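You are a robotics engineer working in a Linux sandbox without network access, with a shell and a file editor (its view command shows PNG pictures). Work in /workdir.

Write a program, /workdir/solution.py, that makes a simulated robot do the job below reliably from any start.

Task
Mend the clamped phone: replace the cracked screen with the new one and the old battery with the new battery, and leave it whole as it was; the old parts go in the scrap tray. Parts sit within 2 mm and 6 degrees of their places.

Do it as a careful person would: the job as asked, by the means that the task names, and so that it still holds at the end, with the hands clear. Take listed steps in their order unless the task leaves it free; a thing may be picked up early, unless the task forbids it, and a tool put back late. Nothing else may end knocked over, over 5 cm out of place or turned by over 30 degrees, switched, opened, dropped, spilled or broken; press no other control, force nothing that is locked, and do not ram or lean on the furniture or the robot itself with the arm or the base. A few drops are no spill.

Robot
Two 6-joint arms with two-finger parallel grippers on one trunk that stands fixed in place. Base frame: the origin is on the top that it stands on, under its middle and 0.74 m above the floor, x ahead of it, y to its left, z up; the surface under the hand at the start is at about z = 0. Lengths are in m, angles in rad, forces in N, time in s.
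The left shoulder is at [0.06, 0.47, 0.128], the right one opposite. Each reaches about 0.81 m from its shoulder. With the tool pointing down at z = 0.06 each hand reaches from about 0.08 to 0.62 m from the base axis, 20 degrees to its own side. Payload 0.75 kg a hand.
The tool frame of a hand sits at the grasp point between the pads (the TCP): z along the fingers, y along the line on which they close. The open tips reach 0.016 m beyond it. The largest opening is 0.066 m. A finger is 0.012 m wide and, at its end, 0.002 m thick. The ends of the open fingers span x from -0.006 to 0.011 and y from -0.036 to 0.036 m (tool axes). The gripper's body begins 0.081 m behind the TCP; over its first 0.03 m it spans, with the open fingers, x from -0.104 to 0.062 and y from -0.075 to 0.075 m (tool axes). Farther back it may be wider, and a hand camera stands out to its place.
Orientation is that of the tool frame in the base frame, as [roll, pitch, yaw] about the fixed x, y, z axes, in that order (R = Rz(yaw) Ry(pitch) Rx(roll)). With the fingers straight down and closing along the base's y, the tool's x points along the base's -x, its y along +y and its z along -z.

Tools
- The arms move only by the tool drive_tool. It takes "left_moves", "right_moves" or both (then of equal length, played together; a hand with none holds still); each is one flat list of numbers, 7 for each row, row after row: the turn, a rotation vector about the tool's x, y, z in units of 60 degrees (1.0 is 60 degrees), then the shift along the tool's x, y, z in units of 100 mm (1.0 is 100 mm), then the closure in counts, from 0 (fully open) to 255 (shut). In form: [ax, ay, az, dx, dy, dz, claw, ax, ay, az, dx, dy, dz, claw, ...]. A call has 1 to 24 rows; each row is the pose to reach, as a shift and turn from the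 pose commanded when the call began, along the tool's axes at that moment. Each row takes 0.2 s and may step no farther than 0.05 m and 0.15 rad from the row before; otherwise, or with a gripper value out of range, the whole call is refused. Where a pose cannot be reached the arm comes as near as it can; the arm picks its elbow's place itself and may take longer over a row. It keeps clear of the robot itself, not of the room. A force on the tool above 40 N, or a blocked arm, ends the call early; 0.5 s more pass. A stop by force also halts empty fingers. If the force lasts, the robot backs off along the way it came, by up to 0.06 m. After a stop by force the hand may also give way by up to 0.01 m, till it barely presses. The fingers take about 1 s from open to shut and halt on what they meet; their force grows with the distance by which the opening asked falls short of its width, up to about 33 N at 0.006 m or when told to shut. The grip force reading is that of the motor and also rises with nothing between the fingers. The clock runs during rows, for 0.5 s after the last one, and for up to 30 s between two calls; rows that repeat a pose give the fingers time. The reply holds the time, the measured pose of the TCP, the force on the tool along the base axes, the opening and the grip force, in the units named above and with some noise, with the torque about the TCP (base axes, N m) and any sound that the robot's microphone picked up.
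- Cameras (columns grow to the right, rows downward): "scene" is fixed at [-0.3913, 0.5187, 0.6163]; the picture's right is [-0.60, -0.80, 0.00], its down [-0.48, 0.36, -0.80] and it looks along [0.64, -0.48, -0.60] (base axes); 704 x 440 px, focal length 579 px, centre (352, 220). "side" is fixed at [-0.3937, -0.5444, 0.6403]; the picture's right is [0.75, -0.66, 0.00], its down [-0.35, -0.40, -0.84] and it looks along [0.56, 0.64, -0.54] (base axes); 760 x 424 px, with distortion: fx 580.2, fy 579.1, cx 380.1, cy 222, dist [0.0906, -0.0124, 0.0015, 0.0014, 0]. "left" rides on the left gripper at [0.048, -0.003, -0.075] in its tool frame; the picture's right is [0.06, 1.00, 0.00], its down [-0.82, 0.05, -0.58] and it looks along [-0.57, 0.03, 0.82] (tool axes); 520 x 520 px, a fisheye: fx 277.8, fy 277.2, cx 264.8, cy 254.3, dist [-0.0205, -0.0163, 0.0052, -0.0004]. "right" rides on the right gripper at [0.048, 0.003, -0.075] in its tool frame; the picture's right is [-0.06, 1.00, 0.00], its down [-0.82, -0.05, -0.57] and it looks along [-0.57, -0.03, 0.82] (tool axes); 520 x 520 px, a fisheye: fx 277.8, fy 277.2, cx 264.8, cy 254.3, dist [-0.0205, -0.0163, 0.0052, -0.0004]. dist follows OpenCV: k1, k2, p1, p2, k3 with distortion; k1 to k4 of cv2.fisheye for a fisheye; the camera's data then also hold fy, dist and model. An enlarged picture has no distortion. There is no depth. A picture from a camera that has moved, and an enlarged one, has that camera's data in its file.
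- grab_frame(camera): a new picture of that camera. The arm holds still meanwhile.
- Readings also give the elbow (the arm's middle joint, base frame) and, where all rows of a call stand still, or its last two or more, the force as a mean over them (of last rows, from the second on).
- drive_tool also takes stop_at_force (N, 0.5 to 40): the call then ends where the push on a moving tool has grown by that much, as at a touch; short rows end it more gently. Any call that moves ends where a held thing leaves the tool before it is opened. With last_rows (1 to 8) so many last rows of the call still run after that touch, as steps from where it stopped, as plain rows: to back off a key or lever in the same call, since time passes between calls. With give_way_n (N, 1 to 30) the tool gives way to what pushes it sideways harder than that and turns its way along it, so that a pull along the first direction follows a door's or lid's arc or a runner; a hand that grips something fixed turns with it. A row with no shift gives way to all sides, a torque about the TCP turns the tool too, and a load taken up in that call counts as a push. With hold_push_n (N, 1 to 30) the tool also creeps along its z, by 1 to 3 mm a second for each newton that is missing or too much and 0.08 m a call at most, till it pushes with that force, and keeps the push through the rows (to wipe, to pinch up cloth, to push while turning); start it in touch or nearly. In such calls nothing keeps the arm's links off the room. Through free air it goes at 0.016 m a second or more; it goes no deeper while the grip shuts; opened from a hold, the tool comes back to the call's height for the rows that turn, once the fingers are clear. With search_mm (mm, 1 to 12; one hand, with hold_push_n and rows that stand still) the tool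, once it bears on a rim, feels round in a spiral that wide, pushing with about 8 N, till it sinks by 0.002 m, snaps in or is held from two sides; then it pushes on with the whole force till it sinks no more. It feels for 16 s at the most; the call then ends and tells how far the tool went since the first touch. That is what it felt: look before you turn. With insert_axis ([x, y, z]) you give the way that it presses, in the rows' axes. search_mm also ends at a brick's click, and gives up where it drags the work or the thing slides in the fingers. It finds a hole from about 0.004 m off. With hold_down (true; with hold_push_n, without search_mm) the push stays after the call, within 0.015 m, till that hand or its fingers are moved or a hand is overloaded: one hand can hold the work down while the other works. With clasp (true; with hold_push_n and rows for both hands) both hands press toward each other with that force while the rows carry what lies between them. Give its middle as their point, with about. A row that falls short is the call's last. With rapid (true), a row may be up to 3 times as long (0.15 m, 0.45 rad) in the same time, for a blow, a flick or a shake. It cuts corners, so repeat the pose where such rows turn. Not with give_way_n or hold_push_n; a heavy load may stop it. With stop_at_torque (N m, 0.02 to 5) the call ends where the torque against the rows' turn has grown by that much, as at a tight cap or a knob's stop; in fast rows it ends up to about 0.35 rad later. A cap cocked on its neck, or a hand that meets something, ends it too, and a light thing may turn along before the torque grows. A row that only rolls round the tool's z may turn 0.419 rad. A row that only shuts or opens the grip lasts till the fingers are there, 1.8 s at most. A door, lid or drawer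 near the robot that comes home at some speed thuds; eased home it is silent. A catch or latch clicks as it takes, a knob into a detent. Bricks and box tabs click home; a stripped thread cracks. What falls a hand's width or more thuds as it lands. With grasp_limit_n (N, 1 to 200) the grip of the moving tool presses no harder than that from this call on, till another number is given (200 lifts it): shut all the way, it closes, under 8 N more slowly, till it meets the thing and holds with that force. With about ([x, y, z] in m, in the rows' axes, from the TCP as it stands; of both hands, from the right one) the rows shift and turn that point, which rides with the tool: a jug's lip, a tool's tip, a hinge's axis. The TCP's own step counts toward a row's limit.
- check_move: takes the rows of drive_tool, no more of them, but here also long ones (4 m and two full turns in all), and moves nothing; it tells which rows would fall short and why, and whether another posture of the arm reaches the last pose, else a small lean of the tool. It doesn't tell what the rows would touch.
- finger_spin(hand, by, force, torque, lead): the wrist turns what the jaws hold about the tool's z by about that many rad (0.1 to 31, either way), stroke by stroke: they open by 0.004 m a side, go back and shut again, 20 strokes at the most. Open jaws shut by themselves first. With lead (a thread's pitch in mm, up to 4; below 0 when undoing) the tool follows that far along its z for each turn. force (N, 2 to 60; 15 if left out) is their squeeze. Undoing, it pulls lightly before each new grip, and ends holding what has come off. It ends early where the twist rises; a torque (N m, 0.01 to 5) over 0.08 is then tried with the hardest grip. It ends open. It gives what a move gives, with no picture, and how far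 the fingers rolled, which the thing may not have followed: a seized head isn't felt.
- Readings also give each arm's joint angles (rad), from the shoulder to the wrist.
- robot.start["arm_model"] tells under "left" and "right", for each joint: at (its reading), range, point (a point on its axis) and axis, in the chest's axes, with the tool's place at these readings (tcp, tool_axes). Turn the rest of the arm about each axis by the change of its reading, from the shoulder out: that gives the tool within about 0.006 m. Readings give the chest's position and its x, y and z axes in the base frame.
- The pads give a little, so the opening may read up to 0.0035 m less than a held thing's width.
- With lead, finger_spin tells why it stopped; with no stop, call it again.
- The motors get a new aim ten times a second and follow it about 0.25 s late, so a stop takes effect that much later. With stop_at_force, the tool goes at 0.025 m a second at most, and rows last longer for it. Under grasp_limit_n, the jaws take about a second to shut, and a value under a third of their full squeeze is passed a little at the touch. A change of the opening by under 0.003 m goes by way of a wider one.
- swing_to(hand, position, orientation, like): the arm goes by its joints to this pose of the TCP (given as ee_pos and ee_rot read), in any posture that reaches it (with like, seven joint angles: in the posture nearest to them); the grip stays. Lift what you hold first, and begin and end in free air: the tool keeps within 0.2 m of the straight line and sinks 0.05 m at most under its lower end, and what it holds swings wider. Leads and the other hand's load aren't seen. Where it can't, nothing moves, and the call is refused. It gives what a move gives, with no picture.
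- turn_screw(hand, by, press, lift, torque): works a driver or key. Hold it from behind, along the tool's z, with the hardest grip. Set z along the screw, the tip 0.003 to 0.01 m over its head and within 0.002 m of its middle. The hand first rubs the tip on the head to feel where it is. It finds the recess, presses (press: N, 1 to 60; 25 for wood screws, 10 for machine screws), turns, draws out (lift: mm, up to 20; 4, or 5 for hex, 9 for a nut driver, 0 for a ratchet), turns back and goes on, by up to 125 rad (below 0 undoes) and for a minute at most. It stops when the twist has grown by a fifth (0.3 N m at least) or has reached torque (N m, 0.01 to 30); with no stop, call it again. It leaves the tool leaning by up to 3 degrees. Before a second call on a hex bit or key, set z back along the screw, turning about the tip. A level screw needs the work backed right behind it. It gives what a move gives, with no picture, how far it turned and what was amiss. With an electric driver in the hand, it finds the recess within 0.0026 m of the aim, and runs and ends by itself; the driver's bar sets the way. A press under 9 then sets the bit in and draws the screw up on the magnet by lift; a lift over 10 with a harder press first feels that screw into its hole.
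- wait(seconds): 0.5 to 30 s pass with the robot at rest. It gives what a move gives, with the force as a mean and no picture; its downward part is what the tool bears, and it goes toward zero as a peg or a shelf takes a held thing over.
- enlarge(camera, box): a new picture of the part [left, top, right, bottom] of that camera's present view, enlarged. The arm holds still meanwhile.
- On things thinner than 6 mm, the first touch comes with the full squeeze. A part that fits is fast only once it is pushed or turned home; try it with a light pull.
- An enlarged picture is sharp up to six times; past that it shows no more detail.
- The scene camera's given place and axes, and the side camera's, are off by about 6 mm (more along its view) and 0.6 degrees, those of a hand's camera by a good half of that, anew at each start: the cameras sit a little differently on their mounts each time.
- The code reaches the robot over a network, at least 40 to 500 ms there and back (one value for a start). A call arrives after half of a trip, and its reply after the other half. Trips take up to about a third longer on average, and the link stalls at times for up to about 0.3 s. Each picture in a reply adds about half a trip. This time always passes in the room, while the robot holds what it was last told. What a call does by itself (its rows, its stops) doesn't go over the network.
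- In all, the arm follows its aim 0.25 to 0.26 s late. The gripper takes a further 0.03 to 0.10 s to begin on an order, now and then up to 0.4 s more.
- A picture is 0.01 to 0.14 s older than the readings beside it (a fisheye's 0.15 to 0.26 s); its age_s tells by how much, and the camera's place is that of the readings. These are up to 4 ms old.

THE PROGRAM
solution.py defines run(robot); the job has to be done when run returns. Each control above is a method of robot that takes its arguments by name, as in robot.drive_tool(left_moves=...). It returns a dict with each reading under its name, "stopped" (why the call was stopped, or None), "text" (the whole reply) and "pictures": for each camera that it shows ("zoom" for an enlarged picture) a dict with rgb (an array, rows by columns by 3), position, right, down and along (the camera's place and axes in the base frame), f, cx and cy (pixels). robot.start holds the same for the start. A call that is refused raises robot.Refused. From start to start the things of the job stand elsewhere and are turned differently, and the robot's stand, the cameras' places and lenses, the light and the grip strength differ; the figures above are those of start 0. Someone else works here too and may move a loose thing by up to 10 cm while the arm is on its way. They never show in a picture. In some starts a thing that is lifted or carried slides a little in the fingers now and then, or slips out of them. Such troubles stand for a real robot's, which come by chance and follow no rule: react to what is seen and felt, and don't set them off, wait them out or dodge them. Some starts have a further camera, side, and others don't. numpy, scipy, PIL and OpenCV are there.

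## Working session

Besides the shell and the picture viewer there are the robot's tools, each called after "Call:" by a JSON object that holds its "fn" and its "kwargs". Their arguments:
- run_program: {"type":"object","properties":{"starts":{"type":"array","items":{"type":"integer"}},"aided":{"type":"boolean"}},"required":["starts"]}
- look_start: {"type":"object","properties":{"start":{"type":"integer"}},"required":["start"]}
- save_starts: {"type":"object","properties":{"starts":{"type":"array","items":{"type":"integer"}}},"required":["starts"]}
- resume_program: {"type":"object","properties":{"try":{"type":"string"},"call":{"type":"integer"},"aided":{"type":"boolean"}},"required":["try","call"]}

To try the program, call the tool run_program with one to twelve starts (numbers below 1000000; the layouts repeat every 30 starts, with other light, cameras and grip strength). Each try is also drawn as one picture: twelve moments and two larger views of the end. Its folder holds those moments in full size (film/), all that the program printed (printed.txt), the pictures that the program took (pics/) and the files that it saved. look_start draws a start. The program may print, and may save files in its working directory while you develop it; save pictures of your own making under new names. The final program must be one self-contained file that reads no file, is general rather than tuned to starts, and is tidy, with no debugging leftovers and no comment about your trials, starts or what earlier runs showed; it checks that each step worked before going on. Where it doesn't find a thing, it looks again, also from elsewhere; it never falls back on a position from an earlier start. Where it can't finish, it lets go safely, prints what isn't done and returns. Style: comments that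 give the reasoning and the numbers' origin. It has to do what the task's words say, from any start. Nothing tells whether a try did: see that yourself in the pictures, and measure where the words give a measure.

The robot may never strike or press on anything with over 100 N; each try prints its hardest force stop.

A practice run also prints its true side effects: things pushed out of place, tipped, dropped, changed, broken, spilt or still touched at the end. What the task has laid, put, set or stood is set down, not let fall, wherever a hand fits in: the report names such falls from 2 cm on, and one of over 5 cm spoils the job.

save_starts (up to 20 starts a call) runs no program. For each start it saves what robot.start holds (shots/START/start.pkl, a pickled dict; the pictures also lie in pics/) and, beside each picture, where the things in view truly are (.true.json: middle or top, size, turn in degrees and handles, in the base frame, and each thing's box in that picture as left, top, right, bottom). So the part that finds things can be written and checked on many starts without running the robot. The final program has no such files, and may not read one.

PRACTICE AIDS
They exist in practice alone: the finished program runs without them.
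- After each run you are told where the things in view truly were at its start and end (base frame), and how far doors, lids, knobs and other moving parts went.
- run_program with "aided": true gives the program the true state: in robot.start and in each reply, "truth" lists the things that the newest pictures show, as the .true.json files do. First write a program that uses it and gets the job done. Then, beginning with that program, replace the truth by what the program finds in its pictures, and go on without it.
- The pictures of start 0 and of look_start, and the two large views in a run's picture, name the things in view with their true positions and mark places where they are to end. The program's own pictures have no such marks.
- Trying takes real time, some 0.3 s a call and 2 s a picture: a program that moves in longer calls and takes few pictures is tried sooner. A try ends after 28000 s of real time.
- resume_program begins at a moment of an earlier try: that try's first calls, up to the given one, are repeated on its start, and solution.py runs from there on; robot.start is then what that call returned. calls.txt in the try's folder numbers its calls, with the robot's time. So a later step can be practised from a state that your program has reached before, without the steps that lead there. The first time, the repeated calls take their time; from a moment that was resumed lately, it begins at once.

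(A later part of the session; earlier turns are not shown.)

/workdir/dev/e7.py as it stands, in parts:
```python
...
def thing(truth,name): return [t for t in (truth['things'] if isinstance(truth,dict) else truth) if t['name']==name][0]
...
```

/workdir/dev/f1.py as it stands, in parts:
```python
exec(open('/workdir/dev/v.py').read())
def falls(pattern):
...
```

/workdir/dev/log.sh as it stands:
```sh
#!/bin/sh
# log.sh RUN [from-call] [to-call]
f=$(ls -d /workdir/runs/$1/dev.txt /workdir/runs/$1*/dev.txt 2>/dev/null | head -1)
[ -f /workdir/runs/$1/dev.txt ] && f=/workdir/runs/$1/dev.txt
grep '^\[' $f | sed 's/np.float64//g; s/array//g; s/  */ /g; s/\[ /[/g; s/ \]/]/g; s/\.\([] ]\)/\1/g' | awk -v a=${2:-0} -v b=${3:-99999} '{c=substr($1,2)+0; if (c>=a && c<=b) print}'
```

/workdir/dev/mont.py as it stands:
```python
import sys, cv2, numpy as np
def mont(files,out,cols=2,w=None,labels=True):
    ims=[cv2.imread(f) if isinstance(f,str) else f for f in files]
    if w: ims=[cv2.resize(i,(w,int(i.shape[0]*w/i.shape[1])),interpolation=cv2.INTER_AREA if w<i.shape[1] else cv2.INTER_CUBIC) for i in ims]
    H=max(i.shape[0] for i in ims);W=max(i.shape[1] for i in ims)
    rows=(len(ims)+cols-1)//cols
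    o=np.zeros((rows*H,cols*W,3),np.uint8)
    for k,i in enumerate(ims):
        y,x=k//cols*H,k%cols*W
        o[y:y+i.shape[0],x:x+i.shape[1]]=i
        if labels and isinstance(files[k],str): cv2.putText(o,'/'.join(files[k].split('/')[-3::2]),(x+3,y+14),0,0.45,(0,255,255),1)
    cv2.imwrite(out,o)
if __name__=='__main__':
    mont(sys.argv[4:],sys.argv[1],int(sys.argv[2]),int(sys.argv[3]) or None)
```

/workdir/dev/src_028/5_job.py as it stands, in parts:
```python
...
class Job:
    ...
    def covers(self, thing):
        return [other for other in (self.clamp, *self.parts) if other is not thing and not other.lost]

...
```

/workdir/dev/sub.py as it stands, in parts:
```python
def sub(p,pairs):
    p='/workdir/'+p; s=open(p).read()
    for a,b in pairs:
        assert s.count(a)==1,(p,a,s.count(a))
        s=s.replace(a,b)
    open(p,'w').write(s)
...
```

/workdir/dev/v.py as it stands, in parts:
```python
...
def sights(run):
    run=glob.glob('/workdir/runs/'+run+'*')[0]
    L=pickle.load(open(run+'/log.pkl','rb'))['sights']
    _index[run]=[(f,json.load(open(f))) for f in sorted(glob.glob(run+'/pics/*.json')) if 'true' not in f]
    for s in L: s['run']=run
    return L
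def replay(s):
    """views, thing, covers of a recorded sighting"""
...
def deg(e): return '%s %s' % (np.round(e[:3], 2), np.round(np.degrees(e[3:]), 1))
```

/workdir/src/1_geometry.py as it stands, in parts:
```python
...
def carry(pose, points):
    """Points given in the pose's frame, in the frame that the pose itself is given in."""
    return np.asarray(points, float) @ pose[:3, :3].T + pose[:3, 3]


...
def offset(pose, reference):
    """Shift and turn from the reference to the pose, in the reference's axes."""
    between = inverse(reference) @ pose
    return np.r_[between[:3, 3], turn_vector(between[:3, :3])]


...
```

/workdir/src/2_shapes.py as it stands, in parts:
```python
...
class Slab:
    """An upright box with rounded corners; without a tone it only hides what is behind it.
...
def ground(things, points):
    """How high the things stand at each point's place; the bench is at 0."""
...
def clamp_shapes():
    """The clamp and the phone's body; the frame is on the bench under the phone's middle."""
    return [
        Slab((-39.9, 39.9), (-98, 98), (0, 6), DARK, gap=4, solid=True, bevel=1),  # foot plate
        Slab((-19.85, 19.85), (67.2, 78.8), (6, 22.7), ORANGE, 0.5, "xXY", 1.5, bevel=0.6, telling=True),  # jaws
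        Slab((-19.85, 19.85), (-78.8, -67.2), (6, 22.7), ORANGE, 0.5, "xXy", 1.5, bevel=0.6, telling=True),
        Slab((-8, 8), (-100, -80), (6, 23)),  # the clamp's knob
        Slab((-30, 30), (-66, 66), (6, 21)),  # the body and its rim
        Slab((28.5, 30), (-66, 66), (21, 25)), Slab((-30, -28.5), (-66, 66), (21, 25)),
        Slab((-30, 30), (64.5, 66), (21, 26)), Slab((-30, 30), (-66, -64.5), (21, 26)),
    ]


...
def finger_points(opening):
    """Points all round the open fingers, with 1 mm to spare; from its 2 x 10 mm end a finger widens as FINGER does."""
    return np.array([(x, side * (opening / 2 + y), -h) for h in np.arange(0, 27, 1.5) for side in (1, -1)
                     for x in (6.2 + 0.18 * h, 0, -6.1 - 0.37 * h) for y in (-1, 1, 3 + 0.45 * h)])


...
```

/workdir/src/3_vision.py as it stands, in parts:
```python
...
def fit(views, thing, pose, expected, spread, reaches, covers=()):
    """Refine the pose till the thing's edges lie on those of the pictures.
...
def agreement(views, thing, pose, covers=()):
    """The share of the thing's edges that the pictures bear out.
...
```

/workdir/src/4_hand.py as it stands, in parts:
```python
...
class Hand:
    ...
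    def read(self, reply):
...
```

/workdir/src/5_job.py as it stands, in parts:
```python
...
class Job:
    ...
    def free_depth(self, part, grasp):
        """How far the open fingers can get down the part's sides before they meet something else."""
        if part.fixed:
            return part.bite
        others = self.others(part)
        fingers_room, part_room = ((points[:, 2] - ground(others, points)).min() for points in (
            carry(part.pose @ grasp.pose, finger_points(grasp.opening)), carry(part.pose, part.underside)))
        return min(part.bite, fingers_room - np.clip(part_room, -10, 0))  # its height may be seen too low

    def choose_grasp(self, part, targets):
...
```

Call:
{"fn": "resume_program", "kwargs": {"try": "032_start0", "call": 192, "aided": true}}

```text
start 0: the program ran to its end; ended at 469 s after 107 calls; force stops 0; side effects: none; picture: runs/033_start0/film.png
truly, at the start (base frame, m): new battery middle [0.226, 0.227, 0.014], turned -90.0 degrees; new screen middle [0.051, 0.234, 0.006], turned -9.0 degrees; cracked screen middle [0.243, 0.01, 0.027], turned -90.0 degrees; scrap top [0.268, -0.235, 0.004], turned -90.0 degrees; parts board middle [0.383, 0.01, 0.006], turned -90.0 degrees; scrap tray middle [0.268, -0.235, 0.012], turned -90.0 degrees; leaflet middle [0.57, -0.003, 0.133], turned -92.0 degrees; parts board middle [0.184, 0.229, 0.006], turned -90.0 degrees; earpiece middle [0.275, 0.52, 0.007], turned -90.0 degrees; key mat middle [0.211, 0.525, 0.015], turned -90.0 degrees; front shell middle [0.336, 0.565, 0.011], turned -90.0 degrees; parts board middle [0.273, 0.565, 0.006], turned -90.0 degrees; display window middle [0.275, 0.605, 0.013], turned -90.0 degrees
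truly, at the end (base frame, m): new battery middle [0.226, 0.227, 0.014], turned -90.0 degrees; connector bracket middle [0.243, 0.045, 0.025], turned -90.0 degrees; coil plate middle [0.14, 0.08, 0.002], turned -90.0 degrees; new screen middle [0.051, 0.234, 0.006], turned -9.0 degrees; cracked screen middle [0.248, -0.234, 0.007], turned -90.0 degrees; old battery middle [0.243, 0.005, 0.023], turned -90.0 degrees; scrap top [0.268, -0.235, 0.004], turned -90.0 degrees; scrap tray middle [0.268, -0.235, 0.012], turned -90.0 degrees; parts board middle [0.184, 0.229, 0.006], turned -90.0 degrees; earpiece middle [0.275, 0.52, 0.007], turned -90.0 degrees; key mat middle [0.211, 0.525, 0.015], turned -90.0 degrees; front shell middle [0.336, 0.565, 0.011], turned -90.0 degrees; parts board middle [0.273, 0.565, 0.006], turned -90.0 degrees; display window middle [0.275, 0.605, 0.013], turned -90.0 degrees; small display middle [0.211, 0.61, 0.014], turned -90.0 degrees; parts board middle [0.383, 0.01, 0.006], turned -90.0 degrees
/workdir/runs/032_start0/state3_192.pkl 0.009067232566289631
Trying again: the fingertips are -0.7 mm down the sides of the coil plate.
The phone is mended.
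299 END cpu 25
```

```bash
cd /workdir; dev/log.sh 033_start0 0 999 | grep -v 'glide\|errors' | cut -c1-190
```

```text
[192 0.0] ==== STEP 3 take out the coil plate
[197 304.6] follow clamp 0.96 moved [-0.46 0.49 -0.59] [0.4 -0.2 0.1] 
[200 308.2] follow clamp 0.93 moved [-0.46 0.77 -1.13] [0.1 0 -0] 
[203 312.3] follow clamp 0.96 moved [0.97 -1.58 1.95] [-0.1 0.2 0] 
[203 312.3] search coil plate 0.83 (([201 , 15.5, 17.2]), (-0.6), (31.1)) [0.199, 0.011, 0.014]
[203 312.3] search coil plate 0.83 (([201 , 15.5, 17.2]), (179.4), (31.2)) [0.199, 0.011, 0.014]
[203 312.3] search coil plate 0.81 (([201 , 15.5, 17.1]), (179.4), (31.1)) [0.199, 0.011, 0.014]
[203 312.3] search coil plate 0.83 (([200.1, 16.6, 19.1]), (179.3), (32.8)) [0.199, 0.011, 0.014]
[203 312.3] search coil plate 0.83 (([200 , 16.6, 19.7]), (178.7), (33.1)) [0.199, 0.011, 0.014]
[203 312.3] search coil plate 0.84 (([200.2, 16.6, 18.8]), (179.4), (32.5)) [0.199, 0.011, 0.014]
[203 312.3] search coil plate 0.85 (([201.5, 15.2, 16.4]), (0.4), (30.4)) [0.199, 0.011, 0.014]
[203 312.3] search coil plate 0.85 (([201.5, 15.2, 16.4]), (0.4), (30.4)) [0.199, 0.011, 0.014]
[203 312.3] search coil plate 0.87 (([201.5, 15.2, 16.2]), (0.3), (30.4)) [0.199, 0.011, 0.014]
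[203 312.3] JOINT coil plate 0.00 None [[0.199, 0.011, 0.014], -90.0, 34]
[207 336.4] follow clamp 0.90 moved [-0.65 0.43 0.64] [-0.2 -0.1 0] 
[207 336.4] search coil plate 0.79 (([202.6, 11.9, 23.6]), (1.5), (31.7)) [0.199, 0.011, 0.014]
[214 353.0] follow clamp 0.95 moved [0.16 0.24 -0.45] [0.1 -0 -0] 
[214 353.0] grasp coil plate left square at [0 0] width 42.6 rise 0.0 depth 4.0
[218 363.9] open left 48.6 -> 49.1 0.0
[221 365.1] follow clamp 0.93 moved [0.05 3.09 -0.87] [-0.3 0.1 -0.8] 
[221 365.1] follow coil plate 0.88 moved [-6.64 3.61 -5.56] [1.5 -2.1 -1.3] in clamp [-45.38 1.49 15.33] [0.4 -33.8 0.1]
[221 365.1] grasp coil plate left square at [0 0] width 42.6 rise 0.0 depth 4.0
[225 369.2] follow clamp 0.93 moved [0.31 0.41 0.05] [0.1 0.1 -0] 
[225 369.2] follow coil plate 0.75 moved [-0.03 -0.03 -0.18] [0 -0.3 0.2] in clamp [-45.31 1.46 15.16] [0.3 -34.2 0.2]
[227 373.5] settle left 2 [-0.19 -0.61 0.38] [0.3 -0 -0.1]
[231 375.7] follow clamp 0.92 moved [-0.1 -0.14 0.02] [-0 0.1 0] 
[231 375.7] follow coil plate 0.77 moved [-0.11 0.01 0.02] [-0.1 -0 -0] in clamp [-45.41 1.47 15.11] [0.3 -34.2 0.2]
[234 381.5] touch left 3 [-1.91 -1.02 -4.72] [0 -0.5 -0]
[237 382.7] follow clamp 0.91 moved [0.03 -0.39 0.13] [-0.1 0 -0.1] 
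[237 382.7] follow coil plate 0.77 moved [0.07 -0 -0.13] [-0 -0 0] in clamp [-45.28 1.47 15.04] [0.3 -34.2 0.2]
[240 388.5] touch left 3 [-1.68 -1.15 -4.68] [0.1 -0.4 0.2]
[243 389.6] follow clamp 0.92 moved [-0.07 0.13 -0.02] [-0 0 0] 
[243 389.6] follow coil plate 0.78 moved [-0.01 -0.02 0.02] [0 -0 0] in clamp [-45.3 1.44 15.05] [0.3 -34.3 0.2]
[243 389.6] !!!! TROUBLE the fingertips are -0.7 mm down the sides of the coil plate
[245 392.2] open right 66.0 -> 66.2 0.0
[247 394.3] open left 54.9 -> 54.4 0.2
[249 398.1] open left 66.0 -> 65.7 0.1
[249 398.1] ==== STEP 3 take out the coil plate
[255 410.2] follow clamp 0.94 moved [-1.82 0.34 -0.64] [0.5 0 0.1] 
[255 410.2] grasp coil plate left UPRIGHT at [-0 0] width 54.0 rise 3.5 depth 4.0
[257 415.3] open left 60.01503824479068 -> 59.9 0.0
[260 416.4] follow clamp 0.99 moved [0.08 1.2 0.5] [0.1 0.2 0.2] 
[260 416.4] follow coil plate 0.91 moved [0.09 0.03 -0.03] [-0.5 0.6 -0] in clamp [-45.21 1.47 15.08] [-0.2 -33.6 0]
[260 416.4] grasp coil plate left UPRIGHT at [-0 -0] width 54.0 rise 3.5 depth 4.0
[264 420.1] follow clamp 1.00 moved [-0.17 0.25 0.34] [0 -0.1 -0] 
[264 420.1] follow coil plate 0.89 moved [-0.15 0.05 -0.17] [0.1 -0.4 -0.1] in clamp [-45.24 1.53 14.86] [-0.1 -34 -0]
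[267 425.8] settle left 3 [-0.39 -0.16 0.27] [0.2 -0 -0]
[270 426.9] follow clamp 1.00 moved [0.06 0.06 0.08] [0 -0 0] 
[270 426.9] follow coil plate 0.87 moved [0.04 -0.01 0.02] [0.1 -0 -0] in clamp [-45.22 1.52 14.9] [-0 -34 -0]
[272 431.1] touch left 2 [-0.52 -0.93 -0] [0.2 -0 0]
[276 433.3] follow clamp 1.00 moved [0.02 -0.1 0.06] [0 -0 0.1] 
[276 433.3] follow coil plate 0.87 moved [-0 0.05 0.02] [-0.1 -0.2 0] in clamp [-45.23 1.58 14.91] [-0.2 -34.2 -0]
[277 435.9] open left 0 -> 52.7 32.7
[281 441.6] follow clamp 1.00 moved [-0.14 -0.26 -0.82] [0.1 0.2 -0] 
[281 441.6] hold [-4.71 0.54 -6.36] [0.3 34 0.1]
[285 445.8] hold [-4.71 0.54 -6.36] [0.3 34 0.1]
[287 450.3] touch left 1 [0.18 0.34 0.52] [0 0.1 -0]
[288 451.5] open left 66.0 -> 65.9 0.1
[295 460.8] follow clamp 0.99 moved [-0.11 0.72 -1.06] [-0.1 -0.2 0.1] 
[298 464.4] search coil plate 0.99 (([141.7, 84 , 4.4]), (-0.7), (2.4)) [0.14, 0.08, 0.002]
[298 464.4] JOINT coil plate 1.00 (([141.9, 84.1, 3.7]), (-0.3), (2.1)) [[0.14, 0.08, 0.002], -90.0, 0]
[299 469.1] END cpu 25
```

View /workdir/runs/033_start0/film.png

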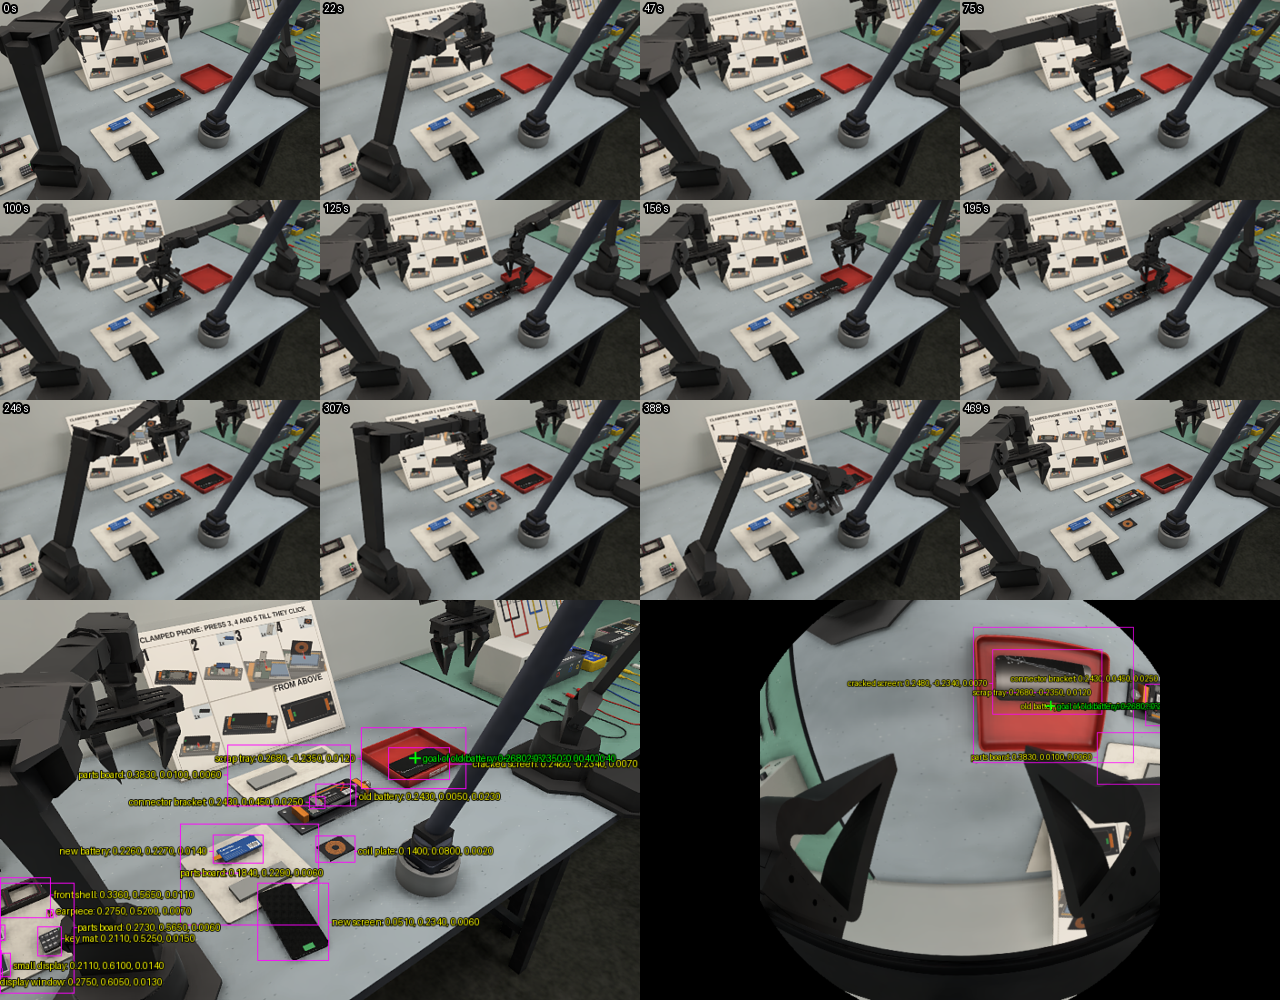

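```bash
cd /workdir; cat dev/v.py dev/f4.py; grep -h FELL runs/032_*/dev.txt | sed 's/^\[[^]]*\]//' | awk '$NF>3'
```

```text
import sys,glob,json,pickle,time; sys.path.insert(0,'/workdir/dev')
from mont import mont
from plot import panel,save
for f in sorted(glob.glob('/workdir/src/*.py')): exec(compile(open(f).read(),f,'exec'))
np.set_printoptions(precision=2,suppress=True,linewidth=170)
def load(f):
    f=f.replace('.png','').replace('.json','')
    p=json.load(open(f+'.json')); p['rgb']=cv2.imread(f+'.png')[:,:,::-1].copy(); p['file']=f
    for k in ('position','right','down','along','dist'):
        if k in p: p[k]=np.array(p[k],float)
    return p
def draw(view,items,scale=1,gamma=0.7):
    im=cv2.resize((255*(view.light[:,:,::-1])**(gamma/2.2)*np.where(view.clear,1,.75)[...,None]).astype(np.uint8),None,fx=scale,fy=scale,interpolation=cv2.INTER_CUBIC)
    for thing,pose,*cov in items:
        e=Edges(view,thing,pose,cov[0] if cov else ()).seek(2)
        for a,m,w in zip(e.pixels,e.misses(pose),e.strength):
            cv2.circle(im,tuple(int(round(v*16)) for v in (a+.5)*scale-.5),14,(0,255,0) if abs(m)<1.2 and w>.2 else (0,0,255),-1,cv2.LINE_AA,4)
    return im
def truth(s):
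    seen={}
    for f in glob.glob('/workdir/shots/%d/pics/*.true.json'%(s%30)):
        for t in json.load(open(f))['things']:
            if 'centre' in t: seen[t['name']+('' if t['name']!='parts board' else str(t['size'][0]))]=t
    return seen
def all_things(inside=True):
    ts=[Thing("clamp",clamp_shapes()+(inside_shapes() if inside else []),(40,98),symmetric=True),tray(),screen("cracked screen",False),screen("new screen",True),battery("old battery",False),battery("new battery",True),coil(),bracket()]
    return {t.name:t for t in ts}
_index={}
def sights(run):
    run=glob.glob('/workdir/runs/'+run+'*')[0]
    L=pickle.load(open(run+'/log.pkl','rb'))['sights']
    _index[run]=[(f,json.load(open(f))) for f in sorted(glob.glob(run+'/pics/*.json')) if 'true' not in f]
    for s in L: s['run']=run
    return L
def replay(s):
    """views, thing, covers of a recorded sighting"""
    views=[]
    for pose,key,blank in zip(s['poses'],s['keys'],s['blanks']):
        c=[f for f,j in _index[s['run']] if np.allclose(j['position'],key[0],atol=2e-4) and abs(j['f']-key[1])<.2]
        ps=[load(f) for f in c]; p=min(ps,key=lambda p:abs(float(p['rgb'][::16,::16].sum())-key[3]))
        v=View(p,pose); v.file=p['file']
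        if blank: v.blank_fingers(pose@blank[0],blank[1])
        views.append(v)
    T=all_things(s['inside']); covers=[]; T['clamp'].fixed=s['call']>20
    for n,p in s['covers']: T[n].pose=p; covers.append(T[n])
    return views,T[s['name']],covers
def deg(e): return '%s %s' % (np.round(e[:3], 2), np.round(np.degrees(e[3:]), 1))
exec(open('/workdir/dev/f1.py').read())
G=falls(sys.argv[1]); C=pickle.load(open('/workdir/dev/falls_%s.pkl'%sys.argv[1],'rb'))
def err(thing,pose,g):
    if pose is None: return 99,99,99
    c,yaw,t=true_centre(g[-1]); mid=carry(pose,(0,6.4 if 'battery' in thing.name else 0,-thing.thickness/2))
    dy=np.degrees(heading(pose)-yaw); dy=(dy+90)%180-90
    return np.linalg.norm(mid-c),abs(dy),abs(np.degrees(tilt(pose))-t)
def score(views,thing,pose,covers,sp,re):
    return np.mean([agreement([v],thing,fit([v],thing,pose,pose,sp,re,covers),covers) for v in views])
for pick in eval(sys.argv[2]):
  for name,rot,sp,re in eval(sys.argv[3]):
    rows=[]
    for k,(g,rec) in enumerate(zip(G,C)):
        if k in (15,25): continue
        R=[replay(g[i]) for i in pick]; views=[r[0][0] for r in R]; thing,covers=R[0][1:]
        cands=[c for i in pick for c in rec[i] if c[0] is not None]
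        poses=[fit(views,thing,c[0],c[0],(8,rot),(10,7,5,4,3,2),covers) for c in cands]
        res=sorted([(p,score(views,thing,p,covers,sp,re)) for p in poses],key=score_of)[::-1]
        far=[r[1] for r in res[1:] if apart(r[0],res[0][0])>6]
        rows.append((k,res[0][1],max(far+[0]),*err(thing,res[0][0],g)))
    r=np.array(rows); bad=r[(r[:,3]>7)|(r[:,4]>3)|(r[:,5]>6)]
    print(pick,name,'min scores',np.sort(r[:,1])[:4],'false',np.sort(r[:,2])[::-1][:4],'tilt rms %.1f'%np.sqrt(np.mean(r[:,5]**2)),'bad',bad.round(2).tolist(),flush=True)
 FELL coil plate [-44.   1.  14.] -90.0 34
 FELL coil plate [-50. -43.   6.] -87.0 10
 FELL old battery [  32. -183.   21.] -90.0 12
 FELL new battery [15. 57. 29.] -92.0 5
 FELL bracket [-15.  44.  27.] -88.0 5
 FELL cracked screen [   3. -165.   25.] -90.0 16
 FELL bracket [-57. -35.  13.] -87.0 14
 FELL old battery [  22. -118.   17.] -102.0 14
 FELL cracked screen [ -1. -91.  23.] -90.0 17
 FELL bracket [-44.  -9.   7.] -86.0 159
 FELL old battery [ 11. -49.  28.] -88.0 8
 FELL new battery [46. 95.  7.] -84.0 18
 FELL coil plate [-38.  13.  20.] -78.0 23
 FELL bracket [-53.  55.   6.] -90.0 14
 FELL old battery [  36. -109.    8.] -135.0 8
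 FELL cracked screen [ -9. -86.  23.] -93.0 16
 FELL coil plate [-27.  42.  26.] -98.0 13
 FELL bracket [-35.  19.  14.] -89.0 58
 FELL coil plate [ -7. -16.  26.] -90.0 5
 FELL old battery [  30. -114.   16.] -90.0 13
 FELL new battery [ -4. 186.  10.] -145.0 12
```

```bash
cd /workdir; cat > /tmp/j1.py <<'E'
exec(open('/workdir/dev/v.py').read())
S=[s for s in sights('033_start0') if s['kind']=='search' and s['call']==203]
R=[replay(S[i]) for i in (0,3,6)]; views=[r[0][0] for r in R]; thing,covers=R[0][1:]
cl=covers[0].pose
for s in S[::3]:
    pose=fit(views,thing,s['pose'],s['pose'],(8.0,0.2),(10,7,5,4,3,2),covers)
    pts=carry(pose,thing.underside); h=ground(covers,pts)
    print(deg(offset(pose,cl)), np.mean((h>0)&(h>pts[:,2]+7)), (h-pts[:,2]).max(),[agreement([e],thing,fit([e],thing,pose,pose,(2,0.015),(5,4,3,2),covers),covers) for e in views])
E
python3 /tmp/j1.py
python3 - <<'E'
exec(open('/workdir/dev/sub.py').read())
sub('/workdir/src/2_shapes.py',[("Slab((28.5, 30), (-66, 66), (21, 25)), Slab((-30, -28.5), (-66, 66), (21, 25)),","Slab((28.5, 30), (-66, 66), (21, 23)), Slab((-30, -28.5), (-66, 66), (21, 23)),")])
sub('/workdir/src/5_job.py',[("""        fingers_room, part_room = ((points[:, 2] - ground(others, points)).min() for points in (
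            carry(part.pose @ grasp.pose, finger_points(grasp.opening)), carry(part.pose, part.underside)))
        return min(part.bite, fingers_room - np.clip(part_room, -10, 0))  # its height may be seen too low
""","""        under_fingers, under_part = (points[:, 2] - ground(others, points) for points in (
            carry(part.pose @ grasp.pose, finger_points(grasp.opening)), carry(part.pose, part.underside)))
        # Where a good share of the part seems sunk into its ground, its height is seen too low by that much.
        return min(part.bite, under_fingers.min() - min(0, np.percentile(under_part, 20)))
""")])
E
python3 /tmp/j1.py
```

```text
[-44.07   1.49  14.13] [ -0.2 -29.1   0. ] 0.03492063492063492 7.170170607454601 [np.float64(0.9262295081967213), np.float64(0.8333333333333334), np.float64(0.952)]
[-44.07   1.5   14.14] [  45.2   -0.3 -174.2] 0.031746031746031744 7.156932274765833 [np.float64(0.9262295081967213), np.float64(0.8333333333333334), np.float64(0.952)]
[-44.07   1.5   14.13] [ -0.2 -29.1   0. ] 0.033862433862433865 7.182801808738322 [np.float64(0.9262295081967213), np.float64(0.8333333333333334), np.float64(0.952)]
[-44.07   1.49  14.13] [ -0.2 -29.1   0. ] 0.03492063492063492 7.170170607454601 [np.float64(0.9262295081967213), np.float64(0.8333333333333334), np.float64(0.952)]
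[-44.07   1.5   14.14] [  45.2   -0.3 -174.2] 0.031746031746031744 7.156932274765833 [np.float64(0.9262295081967213), np.float64(0.8333333333333334), np.float64(0.952)]
[-44.07   1.5   14.13] [ -0.2 -29.1   0. ] 0.033862433862433865 7.182801808738322 [np.float64(0.9262295081967213), np.float64(0.8333333333333334), np.float64(0.952)]Traceback (most recent call last):
  File "<stdin>", line 2, in <module>
  File "<string>", line 2, in sub
FileNotFoundError: [Errno 2] No such file or directory: '/workdir//workdir/src/2_shapes.py'
```

```bash
cd /workdir; cat dev/sub.py; python3 - <<'E'
exec(open('/workdir/dev/sub.py').read())
sub('src/2_shapes.py',[("Slab((28.5, 30), (-66, 66), (21, 25)), Slab((-30, -28.5), (-66, 66), (21, 25)),","Slab((28.5, 30), (-66, 66), (21, 23)), Slab((-30, -28.5), (-66, 66), (21, 23)),")])
sub('src/5_job.py',[("""        fingers_room, part_room = ((points[:, 2] - ground(others, points)).min() for points in (
            carry(part.pose @ grasp.pose, finger_points(grasp.opening)), carry(part.pose, part.underside)))
        return min(part.bite, fingers_room - np.clip(part_room, -10, 0))  # its height may be seen too low
""","""        under_fingers, under_part = (points[:, 2] - ground(others, points) for points in (
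            carry(part.pose @ grasp.pose, finger_points(grasp.opening)), carry(part.pose, part.underside)))
        # Where a good share of the part seems sunk into its ground, its height is seen too low by that much.
        return min(part.bite, under_fingers.min() - min(0, np.percentile(under_part, 20)))
""")])
E
python3 /tmp/j1.py; dev/build.sh "draw=1,draw_below=0.8,auto=$(cat dev/cases.txt)"
```

```text
def sub(p,pairs):
    p='/workdir/'+p; s=open(p).read()
    for a,b in pairs:
        assert s.count(a)==1,(p,a,s.count(a))
        s=s.replace(a,b)
    open(p,'w').write(s)
def between(p,a,b,new):
    p='/workdir/'+p; s=open(p).read()
    i=s.index(a); j=s.index(b,i+1) if b else len(s)
    open(p,'w').write(s[:i]+new+s[j:])
[-44.07   1.5   14.15] [ -0.2 -29.1   0. ] 0.0 5.162077607780496 [np.float64(0.8578947368421053), np.float64(0.8074074074074075), np.float64(0.831578947368421)]
[-44.08   1.5   14.16] [  45.2   -0.4 -174.2] 0.0 5.148589208587314 [np.float64(0.8578947368421053), np.float64(0.8074074074074075), np.float64(0.831578947368421)]
[-44.07   1.5   14.15] [ -0.3 -29.1   0. ] 0.0 5.176463863876275 [np.float64(0.8578947368421053), np.float64(0.8074074074074075), np.float64(0.831578947368421)]
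```

Call:
{"fn": "resume_program", "kwargs": {"try": "032_start1", "call": 649, "aided": true}}

```text
start 1: the program ran to its end; ended at 1211 s after 113 calls; force stops 0; side effects: none; picture: runs/034_start1/film.png
truly, at the start (base frame, m): new battery middle [0.304, 0.269, 0.014], turned -92.0 degrees; new screen middle [0.416, 0.3, 0.003], turned 94.0 degrees; cracked screen middle [0.243, 0.01, 0.027], turned -90.0 degrees; scrap top [0.268, -0.235, 0.004], turned -90.0 degrees; parts board middle [0.383, 0.01, 0.006], turned -90.0 degrees; leaflet middle [0.566, 0.015, 0.133], turned -91.0 degrees; scrap tray middle [0.268, -0.235, 0.012], turned -90.0 degrees; parts board middle [0.262, 0.271, 0.006], turned -92.0 degrees; earpiece middle [0.275, 0.52, 0.007], turned -90.0 degrees; key mat middle [0.211, 0.525, 0.015], turned -90.0 degrees
truly, at the end (base frame, m): new battery middle [0.243, 0.005, 0.023], turned -90.0 degrees; connector bracket middle [0.243, 0.045, 0.025], turned -90.0 degrees; coil plate middle [0.243, -0.001, 0.025], turned -90.0 degrees; new screen middle [0.416, 0.3, 0.003], turned 94.0 degrees; cracked screen middle [0.246, -0.229, 0.007], turned -90.0 degrees; old battery middle [0.304, -0.225, 0.006], turned -90.0 degrees; scrap top [0.268, -0.235, 0.004], turned -90.0 degrees; parts board middle [0.262, 0.271, 0.006], turned -92.0 degrees; scrap tray middle [0.268, -0.235, 0.012], turned -90.0 degrees; earpiece middle [0.275, 0.52, 0.007], turned -90.0 degrees; key mat middle [0.211, 0.525, 0.015], turned -90.0 degrees; front shell middle [0.336, 0.565, 0.011], turned -90.0 degrees; parts board middle [0.273, 0.565, 0.006], turned -90.0 degrees; display window middle [0.275, 0.605, 0.013],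 turned -90.0 degrees; small display middle [0.211, 0.61, 0.014], turned -90.0 degrees; parts board middle [0.383, 0.01, 0.006], turned -90.0 degrees
/workdir/runs/032_start1/state8_649.pkl 0.0061768626116510475
The phone is mended.
762 END cpu 9
```

Call:
{"fn": "resume_program", "kwargs": {"try": "032_start2", "call": 566, "aided": true}}

```text
start 2: the program ran to its end; ended at 1124 s after 191 calls; force stops 0; side effects: none; picture: runs/035_start2/film.png
truly, at the start (base frame, m): new battery middle [0.281, 0.222, 0.014], turned -89.0 degrees; new screen middle [0.102, 0.219, 0.006], turned -156.0 degrees; cracked screen middle [0.193, -0.04, 0.027], turned -90.0 degrees; scrap top [0.218, -0.285, 0.004], turned -90.0 degrees; leaflet middle [0.5, 0.005, 0.133], turned -90.0 degrees; parts board middle [0.239, 0.223, 0.006], turned -89.0 degrees; parts board middle [0.333, -0.04, 0.006], turned -90.0 degrees; scrap tray middle [0.218, -0.285, 0.012], turned -90.0 degrees; earpiece middle [0.225, 0.47, 0.007], turned -90.0 degrees; key mat middle [0.161, 0.475, 0.015], turned -90.0 degrees
truly, at the end (base frame, m): new battery middle [0.193, -0.045, 0.023], turned -90.0 degrees; connector bracket middle [0.149, -0.049, 0.007], turned -86.0 degrees; coil plate middle [0.094, -0.095, 0.002], turned -90.0 degrees; new screen middle [0.102, 0.219, 0.006], turned -156.0 degrees; cracked screen middle [0.199, -0.283, 0.007], turned -90.0 degrees; old battery middle [0.254, -0.278, 0.006], turned -90.0 degrees; scrap top [0.218, -0.285, 0.004], turned -90.0 degrees; scrap tray middle [0.218, -0.285, 0.012], turned -90.0 degrees; parts board middle [0.239, 0.223, 0.006], turned -89.0 degrees; front shell middle [0.286, 0.515, 0.011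], turned -90.0 degrees; key mat middle [0.161, 0.475, 0.015], turned -90.0 degrees; parts board middle [0.223, 0.515, 0.006], turned -90.0 degrees; display window middle [0.225, 0.555, 0.013], turned -90.0 degrees; small display middle [0.161, 0.56, 0.014], turned -90.0 degrees; parts board middle [0.333, -0.04, 0.006], turned -90.0 degrees; leaflet middle [0.5, 0.005, 0.133], turned -90.0 degrees
/workdir/runs/032_start2/state6_566.pkl 0.01278731692024385
Trying again: the fingertips are 1.6 mm down the sides of the new battery.
The phone is mended.
757 END cpu 16
```

Call:
{"fn": "resume_program", "kwargs": {"try": "032_start6", "call": 464, "aided": true}}

```text
start 6: the program ran to its end; ended at 1313 s after 308 calls; force stops 0; side effects: none; picture: runs/036_start6/film.png
truly, at the start (base frame, m): new battery middle [0.225, 0.257, 0.014], turned -113.0 degrees; new screen middle [0.068, 0.24, 0.006], turned -31.0 degrees; cracked screen middle [0.243, 0.06, 0.027], turned -90.0 degrees; scrap top [0.268, -0.185, 0.004], turned -90.0 degrees; parts board middle [0.383, 0.06, 0.006], turned -90.0 degrees; scrap tray middle [0.268, -0.185, 0.012], turned -90.0 degrees; leaflet middle [0.555, 0.031, 0.133], turned -91.0 degrees; parts board middle [0.186, 0.275, 0.006], turned -113.0 degrees; earpiece middle [0.275, 0.57, 0.007], turned -90.0 degrees; key mat middle [0.211, 0.575, 0.015], turned -90.0 degrees; front shell middle [0.336, 0.615, 0.011], turned -90.0 degrees; parts board middle [0.273, 0.615, 0.006], turned -90.0 degrees; display window middle [0.275, 0.655, 0.013], turned -90.0 degrees
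truly, at the end (base frame, m): new battery middle [0.225, 0.257, 0.014], turned -113.0 degrees; connector bracket middle [0.148, -0.001, 0.002], turned -90.0 degrees; coil plate middle [0.147, 0.084, 0.002], turned -90.0 degrees; new screen middle [0.068, 0.24, 0.006], turned -31.0 degrees; cracked screen middle [0.247, -0.184, 0.007], turned -90.0 degrees; old battery middle [0.279, -0.032, 0.009], turned -125.0 degrees; scrap top [0.268, -0.185, 0.004], turned -90.0 degrees; parts board middle [0.186, 0.275, 0.006], turned -113.0 degrees; scrap tray middle [0.268, -0.185, 0.012], turned -90.0 degrees; key mat middle [0.211, 0.575, 0.015], turned -90.0 degrees; front shell middle [0.336, 0.615, 0.011], turned -90.0 degrees; parts board middle [0.273, 0.615, 0.006], turned -90.0 degrees; parts board middle [0.383, 0.06, 0.006], turned -90.0 degrees; display window middle [0.275, 0.655, 0.013], turned -90.0 degrees; small display middle [0.211, 0.66, 0.014], turned -90.0 degrees; leaflet middle [0.555, 0.031, 0.133], turned -91.0 degrees
/workdir/runs/032_start6/state5_464.pkl 0.007612638974418029
Trying again: the fingers have no room beside the old battery.
Trying again: the fingers have no room beside the old battery.
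Trying again: the fingers have no room beside the old battery.
Trying again: the fingers have no room beside the old battery.
Trying again: the fingers have no room beside the old battery.
Trying again: the fingers have no room beside the old battery.
Trying again: the fingers have no room beside the old battery.
Trying again: the fingers have no room beside the old battery.
Not done: scrap the old battery.
772 END cpu 62
```

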